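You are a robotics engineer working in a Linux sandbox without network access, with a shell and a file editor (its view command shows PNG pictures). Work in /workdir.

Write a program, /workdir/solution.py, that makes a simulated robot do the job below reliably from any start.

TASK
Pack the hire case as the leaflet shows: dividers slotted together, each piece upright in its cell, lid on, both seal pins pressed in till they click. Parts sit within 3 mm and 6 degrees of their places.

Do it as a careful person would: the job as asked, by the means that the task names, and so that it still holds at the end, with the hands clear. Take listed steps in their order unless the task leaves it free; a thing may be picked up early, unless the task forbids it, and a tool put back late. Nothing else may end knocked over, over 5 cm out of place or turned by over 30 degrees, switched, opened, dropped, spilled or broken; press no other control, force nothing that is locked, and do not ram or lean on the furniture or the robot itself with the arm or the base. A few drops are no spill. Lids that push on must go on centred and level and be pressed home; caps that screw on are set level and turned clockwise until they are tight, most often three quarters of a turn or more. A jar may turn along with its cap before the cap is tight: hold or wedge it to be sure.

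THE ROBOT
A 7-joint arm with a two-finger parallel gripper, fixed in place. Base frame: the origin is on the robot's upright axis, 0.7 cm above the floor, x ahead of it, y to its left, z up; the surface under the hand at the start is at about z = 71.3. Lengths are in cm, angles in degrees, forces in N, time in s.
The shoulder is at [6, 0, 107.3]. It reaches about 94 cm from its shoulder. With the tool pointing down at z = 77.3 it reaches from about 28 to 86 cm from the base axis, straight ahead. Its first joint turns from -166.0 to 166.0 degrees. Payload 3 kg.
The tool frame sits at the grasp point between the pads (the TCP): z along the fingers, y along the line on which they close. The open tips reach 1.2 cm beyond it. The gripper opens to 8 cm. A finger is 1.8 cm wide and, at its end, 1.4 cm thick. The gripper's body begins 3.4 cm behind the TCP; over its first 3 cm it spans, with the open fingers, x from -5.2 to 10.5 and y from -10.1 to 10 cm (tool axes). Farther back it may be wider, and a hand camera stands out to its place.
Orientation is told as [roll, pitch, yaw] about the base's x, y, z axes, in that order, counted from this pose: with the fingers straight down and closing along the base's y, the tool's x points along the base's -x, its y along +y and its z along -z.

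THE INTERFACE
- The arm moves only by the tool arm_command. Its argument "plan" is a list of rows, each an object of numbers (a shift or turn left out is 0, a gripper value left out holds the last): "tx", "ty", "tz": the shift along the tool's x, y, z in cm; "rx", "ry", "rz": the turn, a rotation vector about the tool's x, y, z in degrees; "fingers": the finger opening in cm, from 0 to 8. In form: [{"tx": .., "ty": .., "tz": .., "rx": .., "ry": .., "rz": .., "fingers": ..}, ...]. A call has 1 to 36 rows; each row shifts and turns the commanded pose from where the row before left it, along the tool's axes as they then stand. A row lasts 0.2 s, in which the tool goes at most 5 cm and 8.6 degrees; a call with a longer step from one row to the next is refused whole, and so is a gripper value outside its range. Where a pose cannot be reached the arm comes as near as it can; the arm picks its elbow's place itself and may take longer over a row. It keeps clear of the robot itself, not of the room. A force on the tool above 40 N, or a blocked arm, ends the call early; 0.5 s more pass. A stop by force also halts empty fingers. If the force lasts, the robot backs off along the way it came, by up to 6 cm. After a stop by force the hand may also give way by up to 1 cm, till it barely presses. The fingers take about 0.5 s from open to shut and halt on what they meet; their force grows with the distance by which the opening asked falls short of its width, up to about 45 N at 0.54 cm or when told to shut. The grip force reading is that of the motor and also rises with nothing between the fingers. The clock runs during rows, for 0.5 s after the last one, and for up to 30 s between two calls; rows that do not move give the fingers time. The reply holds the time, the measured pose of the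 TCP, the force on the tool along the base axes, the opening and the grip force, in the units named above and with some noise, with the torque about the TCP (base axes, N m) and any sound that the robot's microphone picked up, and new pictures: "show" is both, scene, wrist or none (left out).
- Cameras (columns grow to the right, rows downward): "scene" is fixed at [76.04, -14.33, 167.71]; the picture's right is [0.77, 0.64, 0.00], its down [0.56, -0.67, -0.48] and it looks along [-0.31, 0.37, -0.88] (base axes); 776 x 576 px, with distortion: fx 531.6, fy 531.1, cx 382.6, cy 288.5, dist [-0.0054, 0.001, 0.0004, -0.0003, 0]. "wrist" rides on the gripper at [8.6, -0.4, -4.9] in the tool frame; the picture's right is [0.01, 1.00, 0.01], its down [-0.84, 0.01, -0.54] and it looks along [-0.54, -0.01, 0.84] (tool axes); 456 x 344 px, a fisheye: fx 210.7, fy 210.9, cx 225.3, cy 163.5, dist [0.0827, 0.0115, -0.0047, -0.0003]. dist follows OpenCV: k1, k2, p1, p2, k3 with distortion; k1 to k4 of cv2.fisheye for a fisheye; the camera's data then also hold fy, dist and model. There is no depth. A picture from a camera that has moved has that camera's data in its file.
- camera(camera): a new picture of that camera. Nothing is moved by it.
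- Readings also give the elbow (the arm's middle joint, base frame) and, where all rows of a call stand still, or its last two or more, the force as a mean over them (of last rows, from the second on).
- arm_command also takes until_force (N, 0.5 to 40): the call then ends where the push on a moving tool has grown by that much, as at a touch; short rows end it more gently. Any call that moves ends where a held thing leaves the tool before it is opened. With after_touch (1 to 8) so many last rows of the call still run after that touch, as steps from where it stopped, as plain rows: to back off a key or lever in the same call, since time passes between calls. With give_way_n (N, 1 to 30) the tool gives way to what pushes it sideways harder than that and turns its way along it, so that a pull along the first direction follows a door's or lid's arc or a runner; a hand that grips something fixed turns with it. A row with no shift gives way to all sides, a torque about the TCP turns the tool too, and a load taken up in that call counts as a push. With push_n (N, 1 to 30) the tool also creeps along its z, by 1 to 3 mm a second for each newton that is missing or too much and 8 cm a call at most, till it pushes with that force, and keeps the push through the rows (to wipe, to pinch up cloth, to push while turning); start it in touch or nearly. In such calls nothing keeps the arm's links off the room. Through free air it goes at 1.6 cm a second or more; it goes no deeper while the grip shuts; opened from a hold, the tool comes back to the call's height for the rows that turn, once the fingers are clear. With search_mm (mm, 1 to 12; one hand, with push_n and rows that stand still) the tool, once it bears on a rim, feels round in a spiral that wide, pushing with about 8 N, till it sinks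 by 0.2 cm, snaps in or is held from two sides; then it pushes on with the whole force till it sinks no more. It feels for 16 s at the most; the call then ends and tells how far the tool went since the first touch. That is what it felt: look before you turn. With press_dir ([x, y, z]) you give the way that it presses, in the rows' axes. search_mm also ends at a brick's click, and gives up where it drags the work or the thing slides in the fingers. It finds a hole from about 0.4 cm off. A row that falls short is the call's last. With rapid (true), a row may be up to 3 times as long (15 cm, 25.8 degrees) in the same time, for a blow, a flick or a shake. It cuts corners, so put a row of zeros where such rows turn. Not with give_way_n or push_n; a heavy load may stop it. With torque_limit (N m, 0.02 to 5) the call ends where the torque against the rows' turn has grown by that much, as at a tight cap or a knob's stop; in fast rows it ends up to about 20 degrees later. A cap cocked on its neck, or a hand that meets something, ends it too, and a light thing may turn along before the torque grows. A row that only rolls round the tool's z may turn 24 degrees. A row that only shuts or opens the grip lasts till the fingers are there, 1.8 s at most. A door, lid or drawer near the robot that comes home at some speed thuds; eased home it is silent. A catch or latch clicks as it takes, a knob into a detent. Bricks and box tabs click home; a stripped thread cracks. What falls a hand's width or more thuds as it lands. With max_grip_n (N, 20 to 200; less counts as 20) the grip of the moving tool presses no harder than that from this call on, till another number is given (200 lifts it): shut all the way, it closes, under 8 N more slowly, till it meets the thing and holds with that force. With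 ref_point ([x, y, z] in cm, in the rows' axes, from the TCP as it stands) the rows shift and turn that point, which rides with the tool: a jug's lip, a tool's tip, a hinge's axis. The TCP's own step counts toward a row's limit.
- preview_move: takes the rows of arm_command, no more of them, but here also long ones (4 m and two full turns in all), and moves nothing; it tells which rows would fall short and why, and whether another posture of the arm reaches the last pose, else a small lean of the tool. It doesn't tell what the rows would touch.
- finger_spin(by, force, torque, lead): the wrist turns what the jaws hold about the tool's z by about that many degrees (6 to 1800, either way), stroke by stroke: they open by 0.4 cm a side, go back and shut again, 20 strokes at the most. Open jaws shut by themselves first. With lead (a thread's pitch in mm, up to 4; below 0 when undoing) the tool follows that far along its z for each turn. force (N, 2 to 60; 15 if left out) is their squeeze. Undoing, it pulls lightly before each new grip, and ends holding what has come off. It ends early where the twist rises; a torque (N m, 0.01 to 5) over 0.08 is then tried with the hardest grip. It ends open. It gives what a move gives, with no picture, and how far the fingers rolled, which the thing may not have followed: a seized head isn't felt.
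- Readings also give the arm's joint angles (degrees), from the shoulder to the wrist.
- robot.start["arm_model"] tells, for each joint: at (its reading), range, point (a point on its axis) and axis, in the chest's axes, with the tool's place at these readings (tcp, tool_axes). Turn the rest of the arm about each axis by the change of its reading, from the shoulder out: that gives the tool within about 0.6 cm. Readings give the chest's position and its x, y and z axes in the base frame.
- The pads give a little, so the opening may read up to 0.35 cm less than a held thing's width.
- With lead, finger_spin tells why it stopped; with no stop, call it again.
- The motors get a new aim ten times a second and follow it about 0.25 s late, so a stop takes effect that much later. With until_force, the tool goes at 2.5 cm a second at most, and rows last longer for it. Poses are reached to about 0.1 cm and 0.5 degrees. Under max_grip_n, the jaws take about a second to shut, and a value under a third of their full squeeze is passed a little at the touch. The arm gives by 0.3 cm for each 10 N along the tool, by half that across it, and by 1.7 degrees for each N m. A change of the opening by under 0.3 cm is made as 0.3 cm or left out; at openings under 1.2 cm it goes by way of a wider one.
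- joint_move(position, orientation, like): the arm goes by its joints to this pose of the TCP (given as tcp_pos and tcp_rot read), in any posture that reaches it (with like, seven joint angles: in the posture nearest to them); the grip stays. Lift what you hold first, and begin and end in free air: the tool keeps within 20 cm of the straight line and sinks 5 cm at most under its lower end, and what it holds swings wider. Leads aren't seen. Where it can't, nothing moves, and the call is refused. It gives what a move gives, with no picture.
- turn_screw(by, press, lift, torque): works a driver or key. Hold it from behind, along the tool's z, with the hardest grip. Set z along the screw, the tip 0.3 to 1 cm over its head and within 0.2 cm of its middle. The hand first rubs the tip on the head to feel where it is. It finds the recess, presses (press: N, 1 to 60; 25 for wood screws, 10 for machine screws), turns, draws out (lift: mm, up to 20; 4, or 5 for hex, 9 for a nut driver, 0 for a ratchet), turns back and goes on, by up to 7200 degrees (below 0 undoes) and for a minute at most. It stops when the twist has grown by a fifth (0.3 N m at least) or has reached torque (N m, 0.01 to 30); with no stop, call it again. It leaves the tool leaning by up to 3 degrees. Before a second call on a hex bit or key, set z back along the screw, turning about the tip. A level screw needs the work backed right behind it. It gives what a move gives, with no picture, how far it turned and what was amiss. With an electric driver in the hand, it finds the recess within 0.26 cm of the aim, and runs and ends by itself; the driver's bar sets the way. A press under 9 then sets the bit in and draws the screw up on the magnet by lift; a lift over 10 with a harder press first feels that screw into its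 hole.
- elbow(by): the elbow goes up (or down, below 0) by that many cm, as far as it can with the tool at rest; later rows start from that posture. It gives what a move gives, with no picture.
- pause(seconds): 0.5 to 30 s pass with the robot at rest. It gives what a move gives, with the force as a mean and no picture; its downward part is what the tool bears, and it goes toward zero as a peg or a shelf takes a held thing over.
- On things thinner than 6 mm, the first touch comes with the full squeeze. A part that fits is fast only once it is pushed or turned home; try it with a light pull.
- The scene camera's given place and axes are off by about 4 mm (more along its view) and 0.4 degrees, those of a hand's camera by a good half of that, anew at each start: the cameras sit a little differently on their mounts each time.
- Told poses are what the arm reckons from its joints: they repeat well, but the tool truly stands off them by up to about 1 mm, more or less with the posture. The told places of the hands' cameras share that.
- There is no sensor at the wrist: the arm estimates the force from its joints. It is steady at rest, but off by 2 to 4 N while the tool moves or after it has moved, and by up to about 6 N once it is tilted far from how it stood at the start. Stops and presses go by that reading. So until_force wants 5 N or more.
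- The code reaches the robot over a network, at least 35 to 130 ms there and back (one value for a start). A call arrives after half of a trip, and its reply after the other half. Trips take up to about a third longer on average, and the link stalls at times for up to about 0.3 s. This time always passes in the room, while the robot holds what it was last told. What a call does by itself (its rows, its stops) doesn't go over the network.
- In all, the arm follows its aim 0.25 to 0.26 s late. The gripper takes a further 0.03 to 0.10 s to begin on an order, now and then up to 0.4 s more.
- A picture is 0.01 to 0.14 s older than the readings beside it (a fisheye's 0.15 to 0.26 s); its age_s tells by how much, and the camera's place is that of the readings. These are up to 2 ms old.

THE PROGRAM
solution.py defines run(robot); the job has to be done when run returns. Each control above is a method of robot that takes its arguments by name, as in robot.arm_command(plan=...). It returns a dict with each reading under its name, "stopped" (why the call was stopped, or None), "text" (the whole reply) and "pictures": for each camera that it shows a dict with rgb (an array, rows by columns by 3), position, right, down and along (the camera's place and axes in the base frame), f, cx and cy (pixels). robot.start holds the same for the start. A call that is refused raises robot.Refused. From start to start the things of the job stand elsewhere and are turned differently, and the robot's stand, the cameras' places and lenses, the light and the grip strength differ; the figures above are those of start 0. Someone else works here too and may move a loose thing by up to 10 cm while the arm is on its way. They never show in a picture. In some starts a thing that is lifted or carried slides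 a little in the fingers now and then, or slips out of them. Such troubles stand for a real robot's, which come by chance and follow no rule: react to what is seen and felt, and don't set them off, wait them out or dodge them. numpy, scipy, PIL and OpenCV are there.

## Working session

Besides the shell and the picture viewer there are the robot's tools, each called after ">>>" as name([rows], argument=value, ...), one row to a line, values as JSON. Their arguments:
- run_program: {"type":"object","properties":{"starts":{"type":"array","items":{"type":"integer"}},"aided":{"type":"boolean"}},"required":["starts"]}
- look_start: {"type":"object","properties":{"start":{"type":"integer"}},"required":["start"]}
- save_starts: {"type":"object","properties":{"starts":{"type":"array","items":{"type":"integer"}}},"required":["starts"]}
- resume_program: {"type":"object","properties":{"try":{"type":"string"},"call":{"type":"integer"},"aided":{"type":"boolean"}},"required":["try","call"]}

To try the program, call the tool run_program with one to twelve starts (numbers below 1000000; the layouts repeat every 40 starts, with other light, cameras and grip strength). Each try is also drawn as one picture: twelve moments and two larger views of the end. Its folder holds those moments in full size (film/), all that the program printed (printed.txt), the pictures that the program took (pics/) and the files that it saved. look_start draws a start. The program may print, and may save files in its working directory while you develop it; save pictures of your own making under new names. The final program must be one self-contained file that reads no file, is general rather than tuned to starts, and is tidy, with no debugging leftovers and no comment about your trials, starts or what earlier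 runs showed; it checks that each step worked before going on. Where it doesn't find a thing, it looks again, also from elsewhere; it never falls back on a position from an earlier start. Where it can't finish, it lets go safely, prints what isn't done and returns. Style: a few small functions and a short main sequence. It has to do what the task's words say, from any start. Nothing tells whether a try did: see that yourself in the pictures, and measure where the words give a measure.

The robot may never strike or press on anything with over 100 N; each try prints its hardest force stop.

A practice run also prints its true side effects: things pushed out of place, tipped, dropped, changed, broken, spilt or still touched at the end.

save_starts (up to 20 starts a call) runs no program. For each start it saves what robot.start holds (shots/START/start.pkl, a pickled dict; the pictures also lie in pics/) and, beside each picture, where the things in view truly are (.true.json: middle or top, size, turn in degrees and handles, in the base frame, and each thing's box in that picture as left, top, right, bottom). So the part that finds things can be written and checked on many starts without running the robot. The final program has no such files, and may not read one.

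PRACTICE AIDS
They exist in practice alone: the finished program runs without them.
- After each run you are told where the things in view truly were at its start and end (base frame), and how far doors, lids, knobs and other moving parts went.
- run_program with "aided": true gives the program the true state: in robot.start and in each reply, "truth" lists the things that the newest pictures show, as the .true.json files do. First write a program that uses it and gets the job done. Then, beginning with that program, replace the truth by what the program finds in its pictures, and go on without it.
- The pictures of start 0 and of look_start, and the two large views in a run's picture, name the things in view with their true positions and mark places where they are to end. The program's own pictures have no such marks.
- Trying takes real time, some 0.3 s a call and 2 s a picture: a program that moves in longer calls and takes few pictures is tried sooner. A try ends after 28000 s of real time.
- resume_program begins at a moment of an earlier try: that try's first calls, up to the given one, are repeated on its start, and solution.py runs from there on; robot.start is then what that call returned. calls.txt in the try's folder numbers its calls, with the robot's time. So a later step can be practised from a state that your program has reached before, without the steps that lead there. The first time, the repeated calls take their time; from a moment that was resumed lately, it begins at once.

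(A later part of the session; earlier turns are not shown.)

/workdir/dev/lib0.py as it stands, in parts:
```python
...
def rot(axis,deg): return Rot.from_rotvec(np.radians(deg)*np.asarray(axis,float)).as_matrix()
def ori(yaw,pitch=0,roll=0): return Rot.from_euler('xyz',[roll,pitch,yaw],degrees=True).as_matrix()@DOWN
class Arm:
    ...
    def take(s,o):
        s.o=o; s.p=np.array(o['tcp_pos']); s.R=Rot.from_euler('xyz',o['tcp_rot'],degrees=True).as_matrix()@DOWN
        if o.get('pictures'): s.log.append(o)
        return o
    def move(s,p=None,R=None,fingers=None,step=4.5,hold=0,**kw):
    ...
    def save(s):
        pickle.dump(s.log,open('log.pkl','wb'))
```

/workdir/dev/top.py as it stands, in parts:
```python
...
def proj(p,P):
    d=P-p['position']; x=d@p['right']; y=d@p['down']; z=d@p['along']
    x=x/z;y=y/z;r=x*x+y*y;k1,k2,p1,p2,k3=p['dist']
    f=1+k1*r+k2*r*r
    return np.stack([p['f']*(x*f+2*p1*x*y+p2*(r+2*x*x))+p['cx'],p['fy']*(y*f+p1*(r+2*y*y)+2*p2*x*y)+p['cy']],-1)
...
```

View /tmp/a.png

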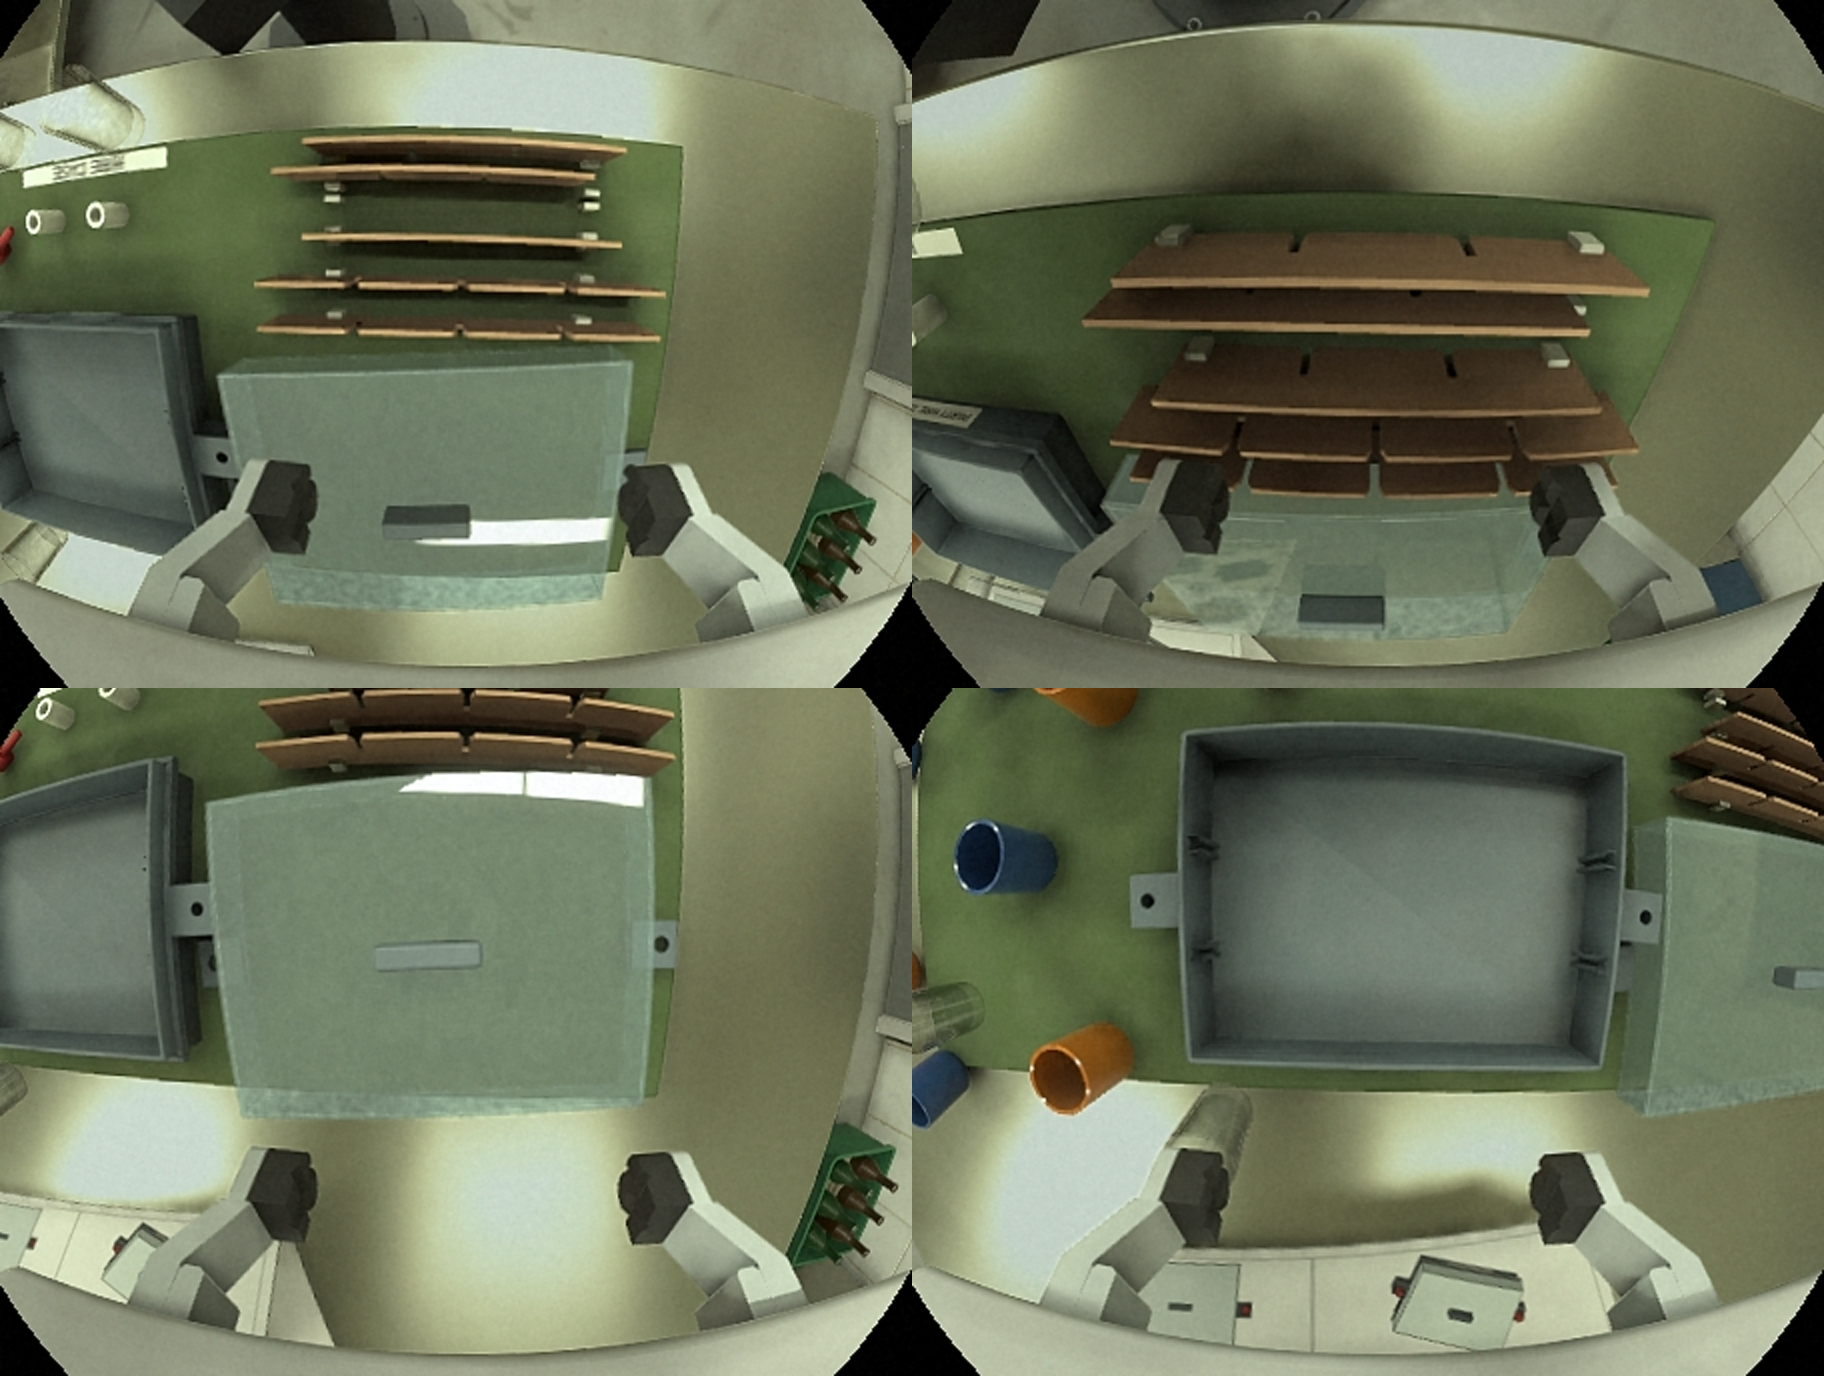

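View /tmp/b.png

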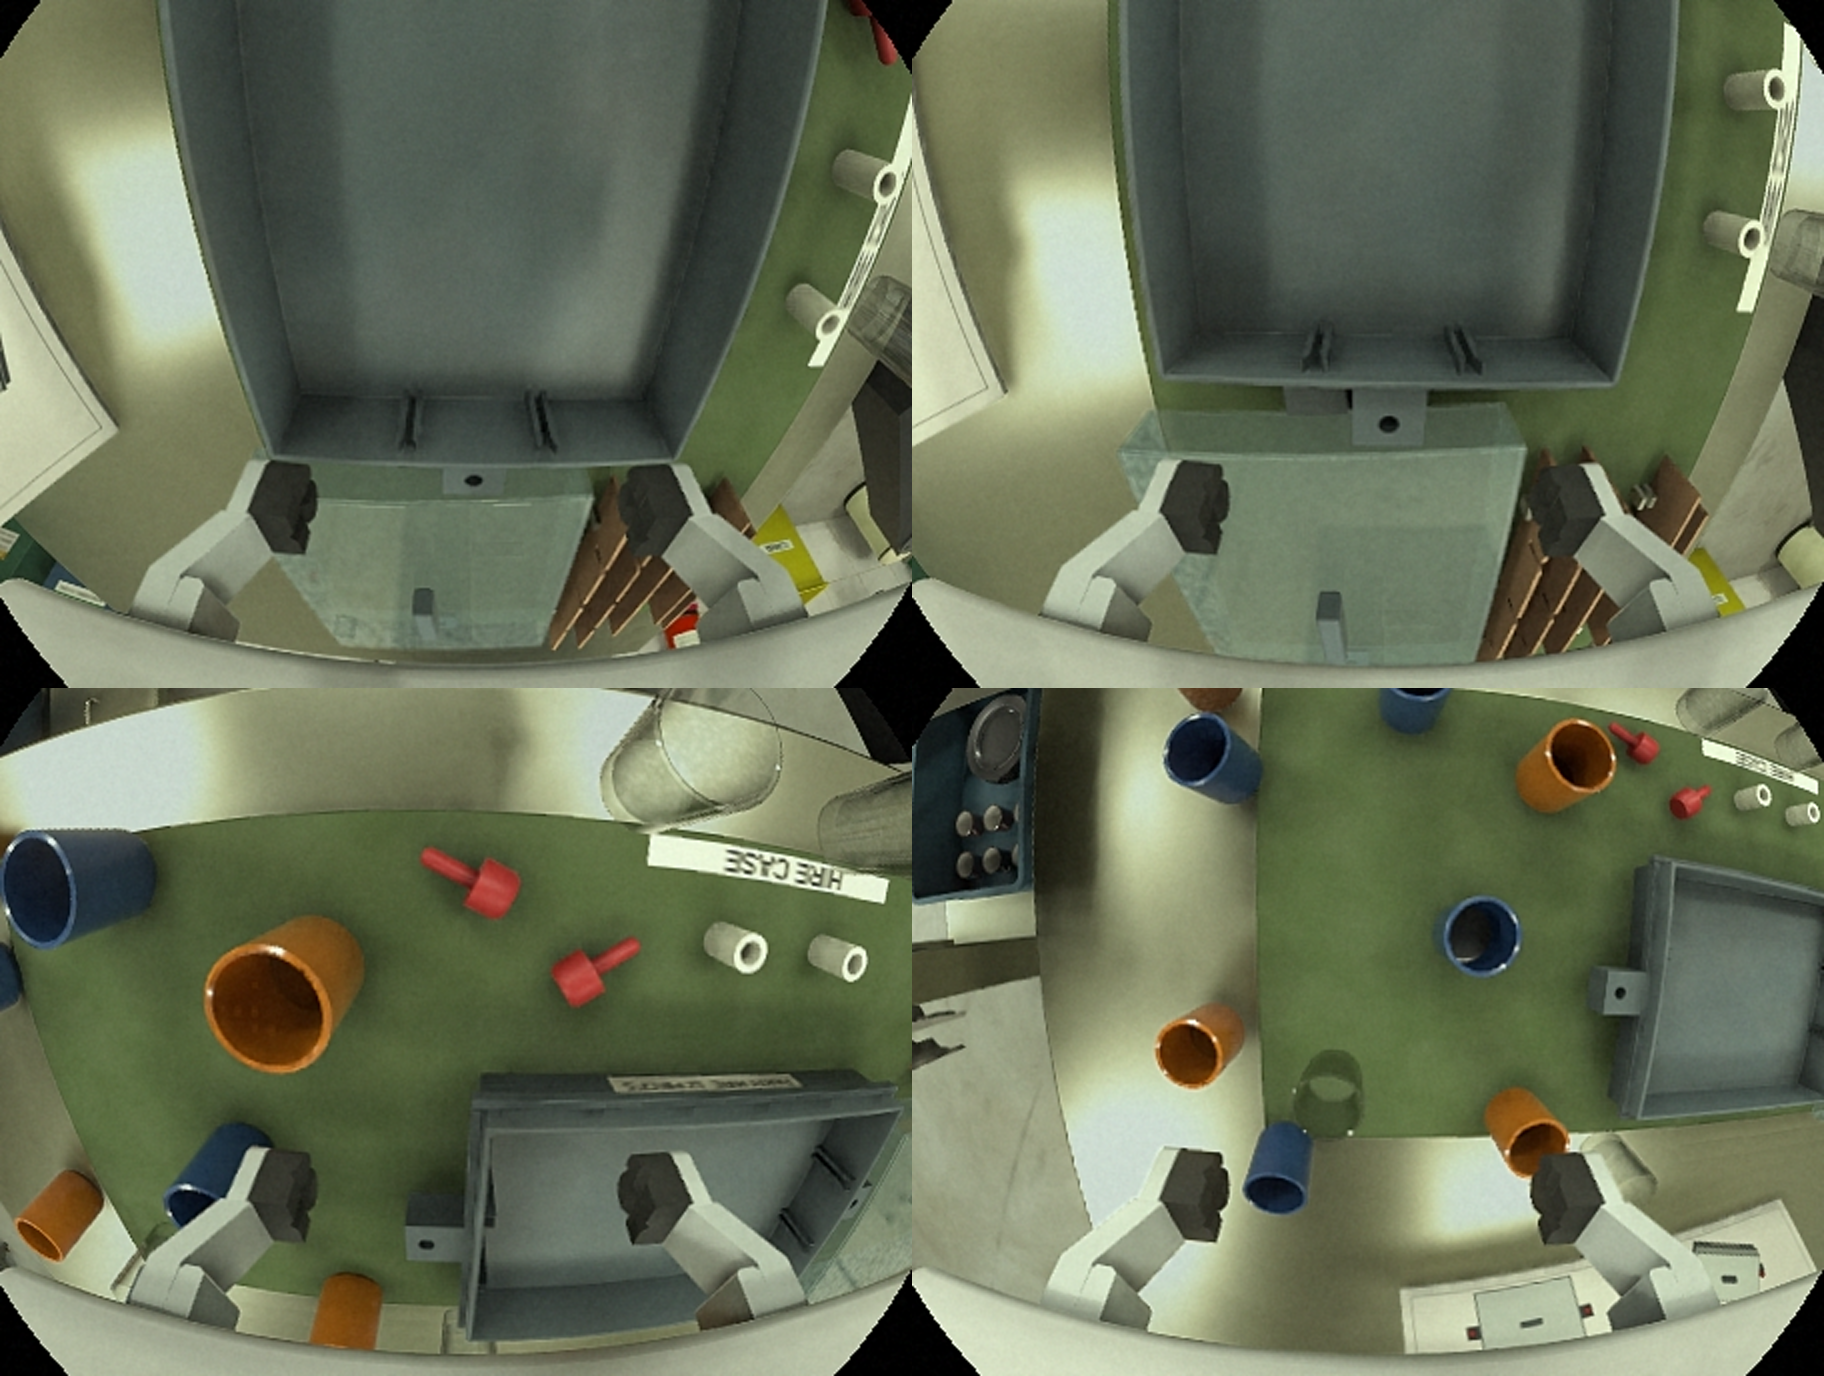

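View /workdir/runs/004_start0/film.png

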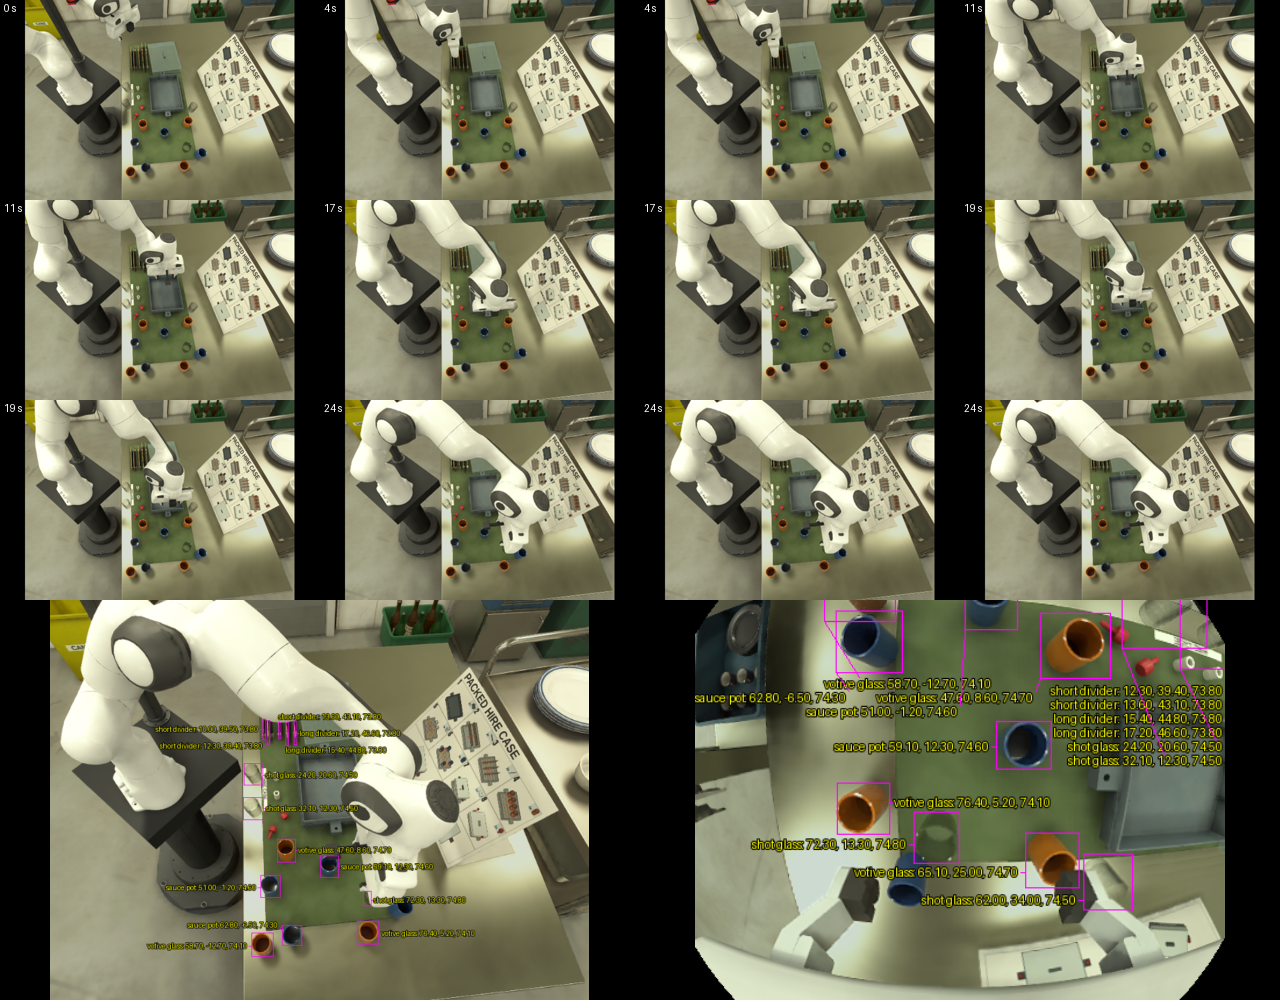

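```bash
cd /workdir; cat > dev/vis0.py <<'E'
import numpy as np, pickle, cv2
from scipy.spatial.transform import Rotation as Rot
from scipy.optimize import least_squares
from scipy import ndimage as ndi
Z=np.array([0,0,1.])
class View:
    mount=np.zeros(7)
    def __init__(s,p):
        s.p=p; s.rgb=p['rgb']; s.im=p['rgb'].astype(np.float32)
        s.R0=np.array([p['right'],p['down'],p['along']]).T; s.c0=np.array(p['position']); s.fish=p['model']=='fisheye'
        s.log=cv2.GaussianBlur(np.log(s.im+20),(0,0),0.6)
    def pose(s,m=None):
        m=View.mount if m is None else m
        if not s.fish: return s.c0,s.R0
        return s.c0+s.R0@m[:3], s.R0@Rot.from_rotvec(m[3:6],degrees=True).as_matrix()
    def project(s,P,m=None):
        c,R=s.pose(m); d=(P-c)@R; p=s.p;k=p['dist']
        m=View.mount if m is None else m
        if s.fish:
            r=np.hypot(d[...,0],d[...,1])+1e-9; t=np.arctan2(r,d[...,2]); t2=t*t
            g=t*(1+t2*(k[0]+t2*(k[1]+t2*(k[2]+t2*k[3]))))/r*(1+m[6]/100)
            x,y=d[...,0]*g,d[...,1]*g
        else:
            x,y=d[...,0]/d[...,2],d[...,1]/d[...,2]; r=x*x+y*y; f=1+k[0]*r+k[1]*r*r
            x,y=x*f+2*k[2]*x*y+k[3]*(r+2*x*x),y*f+k[2]*(r+2*y*y)+2*k[3]*x*y
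        return np.stack([p['f']*x+p['cx'],p['fy']*y+p['cy']],-1)
    def ortho(s,o,u,v,ur,vr,ppc,grid=1):
        U,V=np.meshgrid(np.arange(ur[0],ur[1],1/ppc),np.arange(vr[1],vr[0],-1/ppc))
        q=s.project(o+U[...,None]*u+V[...,None]*v).astype(np.float32)
        im=cv2.remap(s.rgb[...,::-1].copy(),q[...,0],q[...,1],cv2.INTER_CUBIC)
        if grid:
            for x in np.arange(np.ceil(ur[0]),ur[1],grid):
                for y in np.arange(np.ceil(vr[0]),vr[1],grid):
                    cv2.circle(im,(int(round((x-ur[0])*ppc)),int(round((vr[1]-y)*ppc))),1,(255,0,255),-1)
                cv2.putText(im,'%g'%x,(int((x-ur[0])*ppc)-6,12),0,.4,(0,255,255))
            for y in np.arange(np.ceil(vr[0]),vr[1],grid): cv2.putText(im,'%g'%y,(0,int((vr[1]-y)*ppc)+4),0,.4,(0,255,255))
        return im
def samp(im,q):
    sh=q.shape[:-1]; q=q.reshape(-1,q.shape[-2],2).astype(np.float32)
    return cv2.remap(im,q[...,0],q[...,1],cv2.INTER_LINEAR,borderMode=cv2.BORDER_REPLICATE).reshape(sh+im.shape[2:])
def tile(ims,n,path='/tmp/a.png'):
    h=max(i.shape[0] for i in ims); w=max(i.shape[1] for i in ims)
    o=np.zeros((h*(-(-len(ims)//n)),w*n,3),np.uint8)
    for k,i in enumerate(ims): o[k//n*h:k//n*h+i.shape[0],k%n*w:k%n*w+i.shape[1]]=i
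    cv2.imwrite(path,o)
E
cat > /tmp/t.py <<'E'
import sys; sys.path.insert(0,'dev')
from vis0 import *
L=pickle.load(open('runs/004_start0/log.pkl','rb'))
V=[View(o['pictures']['wrist']) for o in L]
DOWN=np.diag([-1.,1,-1])
for o,v in zip(L,V):
    R=Rot.from_euler('xyz',o['tcp_rot'],degrees=True).as_matrix()@DOWN
    print(np.round(R.T@(v.c0-o['tcp_pos']),3),np.round(Rot.from_matrix(R.T@v.R0).as_rotvec(degrees=True),2),v.p['age_s'])
im=V[6].rgb[...,::-1]
tile([cv2.resize(im[140:240,110:370],None,fx=6,fy=6,interpolation=cv2.INTER_NEAREST),cv2.resize(V[2].rgb[100:220,90:370,::-1],None,fx=6,fy=6,interpolation=cv2.INTER_NEAREST)],1)
E
python3 /tmp/t.py
```

```text
[ 8.61 -0.45 -5.  ] [-25.46 -26.26  86.68] 0.19
[ 8.609 -0.432 -5.   ] [-25.33 -26.26  86.68] 0.214
[ 8.635 -0.432 -5.018] [-25.39 -26.32  86.67] 0.196
[ 8.606 -0.456 -5.038] [-25.4  -26.32  86.65] 0.188
[ 8.6   -0.423 -5.028] [-25.39 -26.31  86.7 ] 0.185
[ 8.607 -0.438 -5.001] [-25.29 -26.17  86.69] 0.198
[ 8.624 -0.448 -4.993] [-25.36 -26.2   86.67] 0.191
[ 8.643 -0.421 -5.011] [-25.51 -26.18  86.7 ] 0.202
[ 8.609 -0.427 -4.997] [-25.51 -26.17  86.68] 0.217
[ 8.612 -0.446 -5.031] [-25.43 -26.25  86.71] 0.207
[ 8.622 -0.443 -4.981] [-25.44 -26.26  86.73] 0.212
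```

View /tmp/a.png

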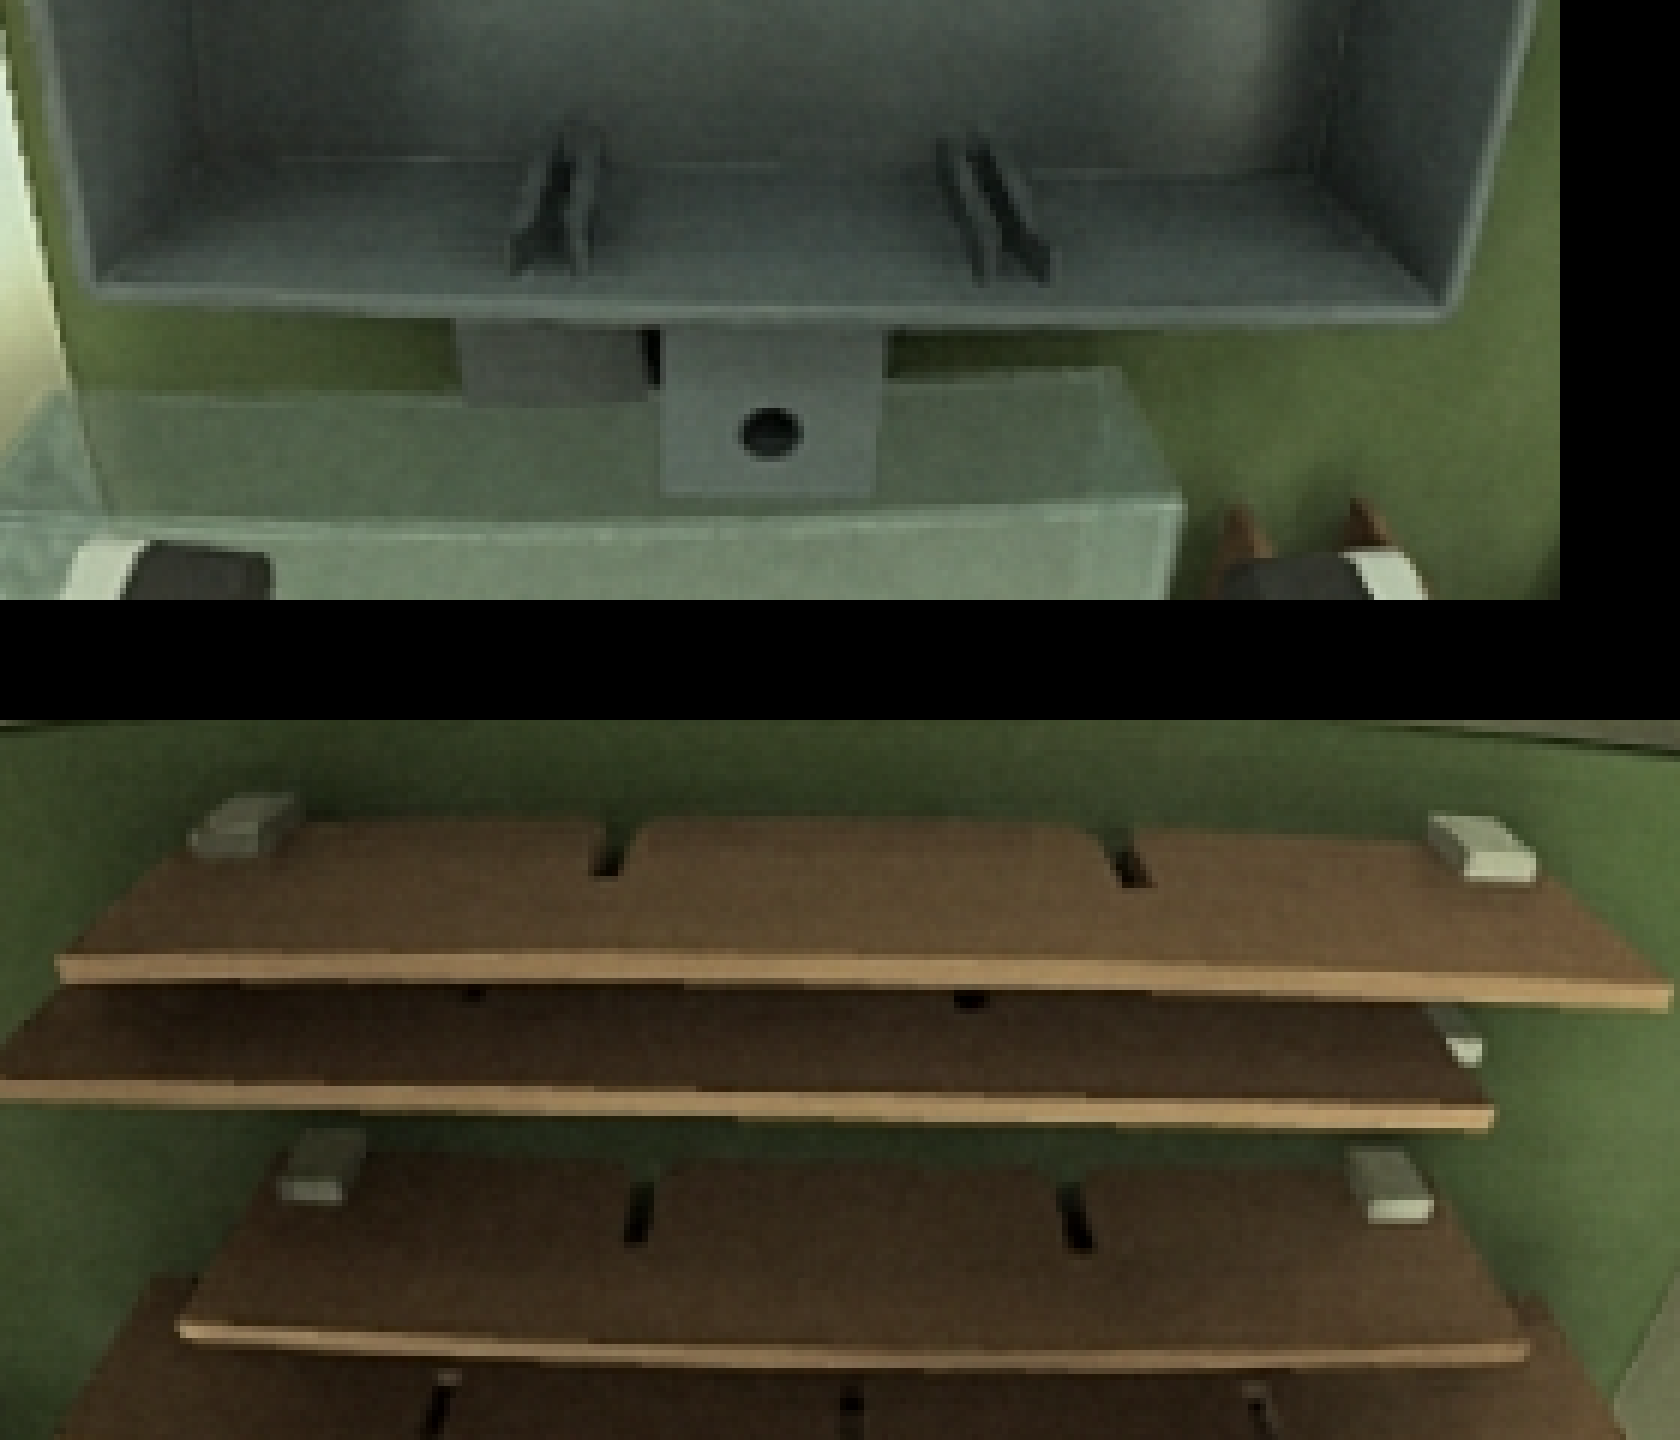

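```bash
cd /workdir; cat dev/lib0.py > solution.py; cat >> solution.py <<'E'
def run(robot):
    a=Arm(robot)
    d=[t for t in robot.start['truth'] if 'divider' in t['name']]
    ang=np.median([t['yaw']%180 for t in d]); al=np.radians(ang)
    c=np.mean([t['centre'] for t in d],0); c[2]=d[0]['foot_top_z'][0]
    u=-np.array([np.cos(al),np.sin(al),0]); v=np.cross([0,0,1],u); z=np.array([0,0,1])
    y0=ang-90
    def view(U,V,H,yaw,pitch,show='wrist'):
        R=ori(y0+yaw,pitch)
        return a.move(c+U*u+V*v+H*z-R@[8.6,-.4,-4.9],R,hold=2,show=show)
    view(29,-3,12,0,-10)
    view(16,-1,12,0,-10)
    view(44,-1,12,0,-10)
    view(53,15,12,90,-10)
    view(42,14,15,90,20)
    view(29,14,22,90,20)
    view(17,14,15,90,20)
    view(0,15,18,90,20)
    view(0,4,14,0,0)
    view(-12,15,16,-60,20)
    view(-22,15,12,-90,-10)
    view(29,14,22,-90,20)
    view(29,14,22,0,33)
    view(29,10,20,0,0)
    for i in range(3): a.take(robot.camera(camera='wrist')|{'tcp_pos':a.o['tcp_pos'],'tcp_rot':a.o['tcp_rot']})
    sc=robot.start['pictures']['scene']
    P=sc['position']+45*sc['along']
    a.move([45,15,115],ori(0,0))
    # tool y towards the scene camera, then tool x
    y=-sc['along']; zt=sc['right']*1.0; R=np.array([np.cross(y,zt),y,zt]).T
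    for RR in (R,R@rot([0,0,1],90)):
        RR=Rot.from_matrix(RR).as_matrix()
        try:
            a.take(robot.joint_move(position=list(map(float,P+6*zt)),orientation=list(map(float,Rot.from_matrix(RR@DOWN).as_euler('xyz',degrees=True)))))
            a.move(show='both',hold=4,fingers=2.0)
        except robot.Refused as e: print(e)
    a.move(show='both',hold=4,fingers=0.0)
    a.save()
    print(' '*3000)
E
```

```text
(no output)
```

>>> run_program(starts=[0], aided=true)

```text
start 0: the program ran to its end; ended at 47 s after 23 calls; force stops 0; side effects: none; picture: runs/005_start0/film.png
truly, at the start (base frame, cm): long divider middle [15.4, 44.8, 73.8], turned 135.0 degrees; long divider middle [17.2, 46.6, 73.8], turned 135.0 degrees; short divider middle [10.0, 39.5, 73.8], turned 135.0 degrees; short divider middle [12.3, 39.4, 73.8], turned 135.0 degrees; short divider middle [13.6, 43.1, 73.8], turned 135.0 degrees; shot glass middle [24.2, 20.6, 74.5], turned -178.0 degrees; shot glass middle [32.1, 12.3, 74.5], turned 31.0 degrees; shot glass middle [72.3, 13.3, 74.8], turned 153.0 degrees; shot glass middle [62.0, 34.0, 74.5], turned 35.0 degrees; votive glass middle [58.7, -12.7, 74.1], turned -154.0 degrees; votive glass middle [76.4, 5.2, 74.1], turned -153.0 degrees; votive glass middle [65.1, 25.0, 74.7], turned -31.0 degrees; votive glass middle [47.6, 8.6, 74.7], turned 37.0 degrees; sauce pot middle [51.0, -1.2, 74.6], turned 104.0 degrees; sauce pot middle [62.8, -6.5, 74.3], turned 109.0 degrees; sauce pot middle [59.1, 12.3, 74.6], turned 93.0 degrees
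truly, at the end (base frame, cm): long divider middle [15.4, 44.8, 73.8], turned 135.0 degrees; long divider middle [17.2, 46.6, 73.8], turned 135.0 degrees; short divider middle [10.0, 39.5, 73.8], turned 135.0 degrees; short divider middle [12.3, 39.4, 73.8], turned 135.0 degrees; short divider middle [13.6, 43.1, 73.8], turned 135.0 degrees; shot glass middle [72.3, 13.3, 74.8], turned 153.0 degrees; shot glass middle [62.0, 34.0, 74.5], turned 35.0 degrees; votive glass middle [58.7, -12.7, 74.1], turned -154.0 degrees; votive glass middle [76.4, 5.2, 74.1], turned -153.0 degrees; votive glass middle [65.1, 25.0, 74.7], turned -31.0 degrees; sauce pot middle [51.0, -1.2, 74.6], turned 104.0 degrees; sauce pot middle [62.8, -6.5, 74.3], turned 109.0 degrees; sauce pot middle [59.1, 12.3, 74.6], turned 93.0 degrees; sauce pot middle [79.3, 15.1, 74.4], turned -26.0 degrees; case lid middle [26.4, 53.4, 74.8], turned -42.0 degrees
```

```bash
cd /workdir; cat > /tmp/t.py <<'E'
import sys; sys.path.insert(0,'dev')
from vis0 import *
L=pickle.load(open('runs/005_start0/log.pkl','rb'))
for i,o in enumerate(L):
    print(i,len(o['truth']),list(o['pictures']),[t for t in o['truth'] if t['name'] not in ('long divider','short divider','shot glass','votive glass','sauce pot')], o['pictures']['wrist']['position'],o['pictures']['wrist']['along'])
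ims=[cv2.resize(o['pictures']['scene']['rgb'][140:430,130:520,::-1],None,fx=2.3,fy=2.3,interpolation=cv2.INTER_CUBIC) for o in L[-3:-1]]
ims+=[cv2.resize(L[i]['pictures']['wrist']['rgb'][...,::-1],None,fx=2,fy=2,interpolation=cv2.INTER_CUBIC) for i in (2,4)]
tile(ims,2)
E
python3 /tmp/t.py; tail -5 runs/005_start0/printed.txt | cut -c1-250
```

```text
0 16 ['scene', 'wrist'] [] [  5.62  35.07 104.27] [ 0.5455 -0.0056 -0.8381]
1 16 ['wrist'] [] [32.04 19.99 83.98] [ 0.4859  0.4787 -0.7312]
2 16 ['wrist'] [] [24.31 30.6  84.06] [ 0.4861  0.4788 -0.731 ]
3 16 ['wrist'] [] [44.18 10.76 83.99] [ 0.4867  0.4785 -0.7309]
4 16 ['wrist'] [] [61.78 15.88 84.1 ] [-0.4727  0.4832 -0.737 ]
5 16 ['wrist'] [] [53.28 22.87 87.03] [-0.153   0.1702 -0.9735]
6 16 ['wrist'] [] [44.12 32.17 93.95] [-0.1557  0.1628 -0.9743]
7 16 ['wrist'] [] [35.62 40.59 86.93] [-0.1503  0.1572 -0.9761]
8 16 ['wrist'] [] [24.33 53.32 90.1 ] [-0.1559  0.1627 -0.9743]
9 16 ['wrist'] [] [16.52 45.54 85.98] [ 0.3914  0.3771 -0.8394]
10 16 ['wrist'] [] [15.81 61.65 88.04] [ 0.2166 -0.0621 -0.9743]
11 16 ['wrist'] [] [ 8.68 68.86 84.03] [ 0.4798 -0.486  -0.7305]
12 16 ['wrist'] [] [44.15 32.04 93.97] [ 0.1543 -0.1624 -0.9746]
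13 16 ['wrist'] [] [44.13 32.12 93.95] [ 0.0072 -0.0066 -1.    ]
14 16 ['wrist'] [] [41.31 29.25 92.09] [ 0.3899  0.3805 -0.8386]
15 16 ['wrist'] [] [41.31 29.25 92.09] [ 0.3898  0.3804 -0.8386]
16 16 ['wrist'] [] [41.31 29.25 92.09] [ 0.3898  0.3804 -0.8387]
17 16 ['wrist'] [] [41.31 29.25 92.09] [ 0.3897  0.3803 -0.8387]
18 16 ['scene', 'wrist'] [{'name': 'case lid', 'centre': [26.4, 53.4, 74.8], 'size': [30.5, 18.5, 5.8], 'yaw': -42.0, 'tilt': 0, 'foot_top_z': [71.9, 77.7]}] [ 58.03   8.98 132.06] [ 0.9488  0.1721 -0.2651]
19 15 ['scene', 'wrist'] [{'name': 'case lid', 'centre': [26.4, 53.4, 74.8], 'size': [30.5, 18.5, 5.8], 'yaw': -42.0, 'tilt': 0, 'foot_top_z': [71.9, 77.7]}] [ 65.37   0.14 136.07] [ 0.4776  0.7406 -0.4727]
20 15 ['scene', 'wrist'] [{'name': 'case lid', 'centre': [26.4, 53.4, 74.8], 'size': [30.5, 18.5, 5.8], 'yaw': -42.0, 'tilt': 0, 'foot_top_z': [71.9, 77.7]}] [ 65.37   0.15 136.07] [ 0.4776  0.7406 -0.4727]
mv 35.6 [ 45.  15. 115.] err [ 0.03 -0.09 -0.16] [0.2 0.1 0.3] F [1.6, 1.0, 0.7] w 8.0 0.1 None [56.3, -29.9, -29.9, 132.8, -14.7, 74.2, 33.7]
mv 41.2 [ 66.84   6.2  128.29] err [-0.01  0.03  0.01] [0. 0. 0.] F [0.2, 3.8, -2.8] w 2.03 0.0 None [14.5, -12.3, -14.7, 124.1, 112.2, 43.5, -4.3]
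mv 45.6 [ 66.81   6.22 128.32] err [0. 0. 0.] [-0.1 -0.1  0. ] F [0.2, 2.9, -1.9] w 2.03 0.0 None [29.7, -13.7, -28.2, 123.7, 110.9, 40.2, 84.3]
mv 47.4 [ 66.81   6.22 128.32] err [0. 0. 0.] [0. 0. 0.] F [0.2, 2.9, -1.9] w 0.0 32.2 None [29.7, -13.7, -28.2, 123.7, 110.9, 40.2, 84.3]
                                                                                                                                                                                                                                                          
```

View /tmp/a.png

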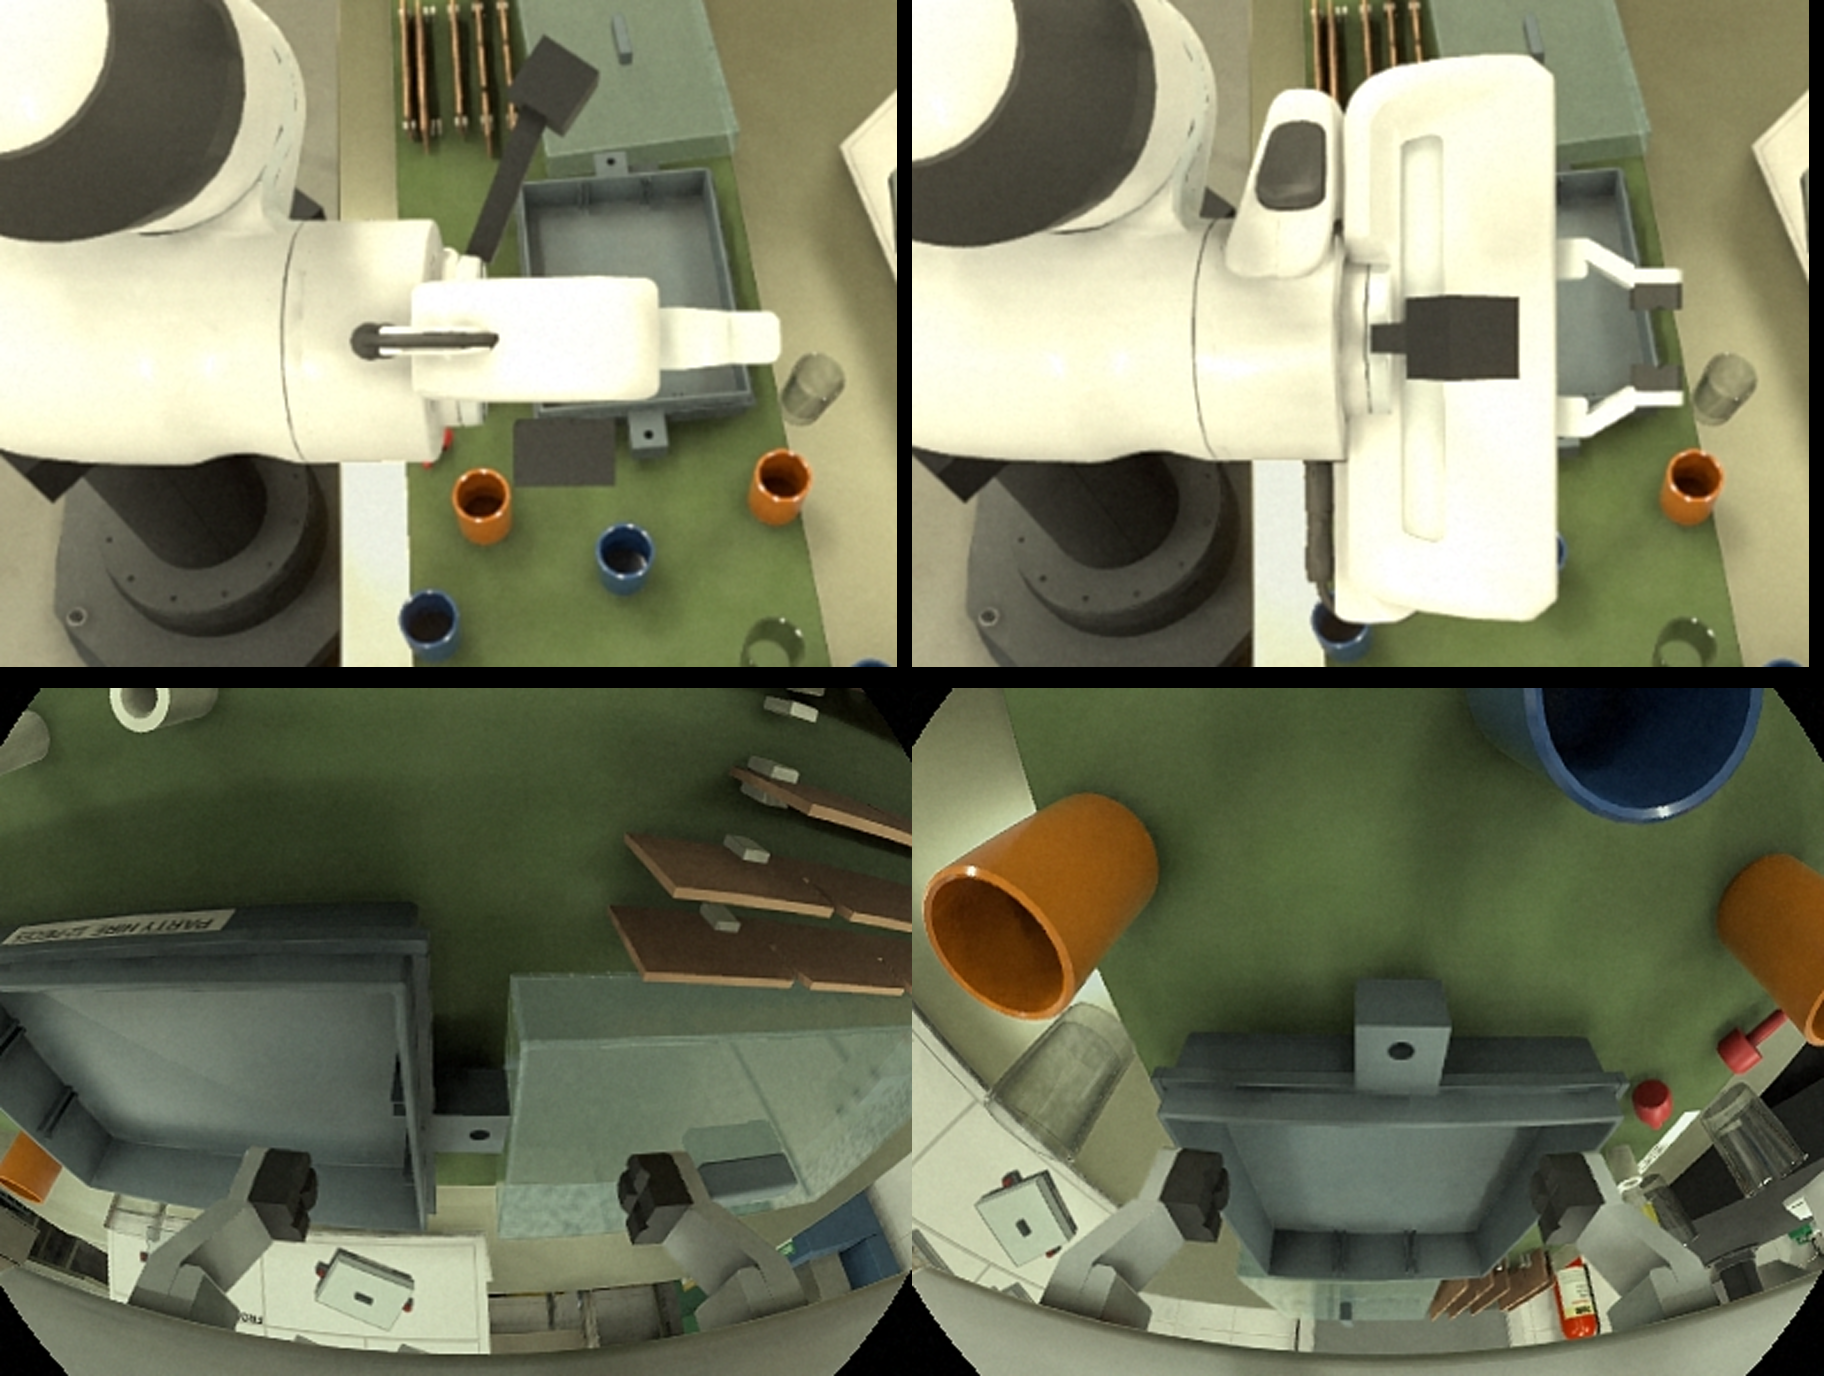

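```bash
cd /workdir; cat > /tmp/t.py <<'E'
import sys; sys.path.insert(0,'dev')
from vis0 import *
L=pickle.load(open('runs/005_start0/log.pkl','rb'))
DOWN=np.diag([-1.,1,-1])
ims=[]
for o,ax,vr in ((L[-3],0,(-7,12)),(L[-2],1,(-7,12))):
    R=Rot.from_euler('xyz',o['tcp_rot'],degrees=True).as_matrix()@DOWN
    ims.append(View(o['pictures']['scene']).ortho(np.array(o['tcp_pos']),R[:,2],R[:,ax],(-14,3),vr,40))
tile(ims,2)
# bundle adjustment on hole centres and edges
L=pickle.load(open('runs/004_start0/log.pkl','rb'))[1:]+L[1:15]
V=[View(o['pictures']['wrist']) for o in L]
al=np.radians(135); u=-np.array([np.cos(al),np.sin(al),0]); v=np.cross(Z,u)
c=np.array([13.7,42.68,71.9])+29.5*u+13.5*v
tile([V[i].ortho(c+Z*h,u,v,(-17,17),(-11,11),26,grid=2) for i,h in ((22,4.2),(15,4.2),(21,4.2),(23,4.2))],2,'/tmp/b.png')
E
python3 /tmp/t.py
```

```text
(no output)
```

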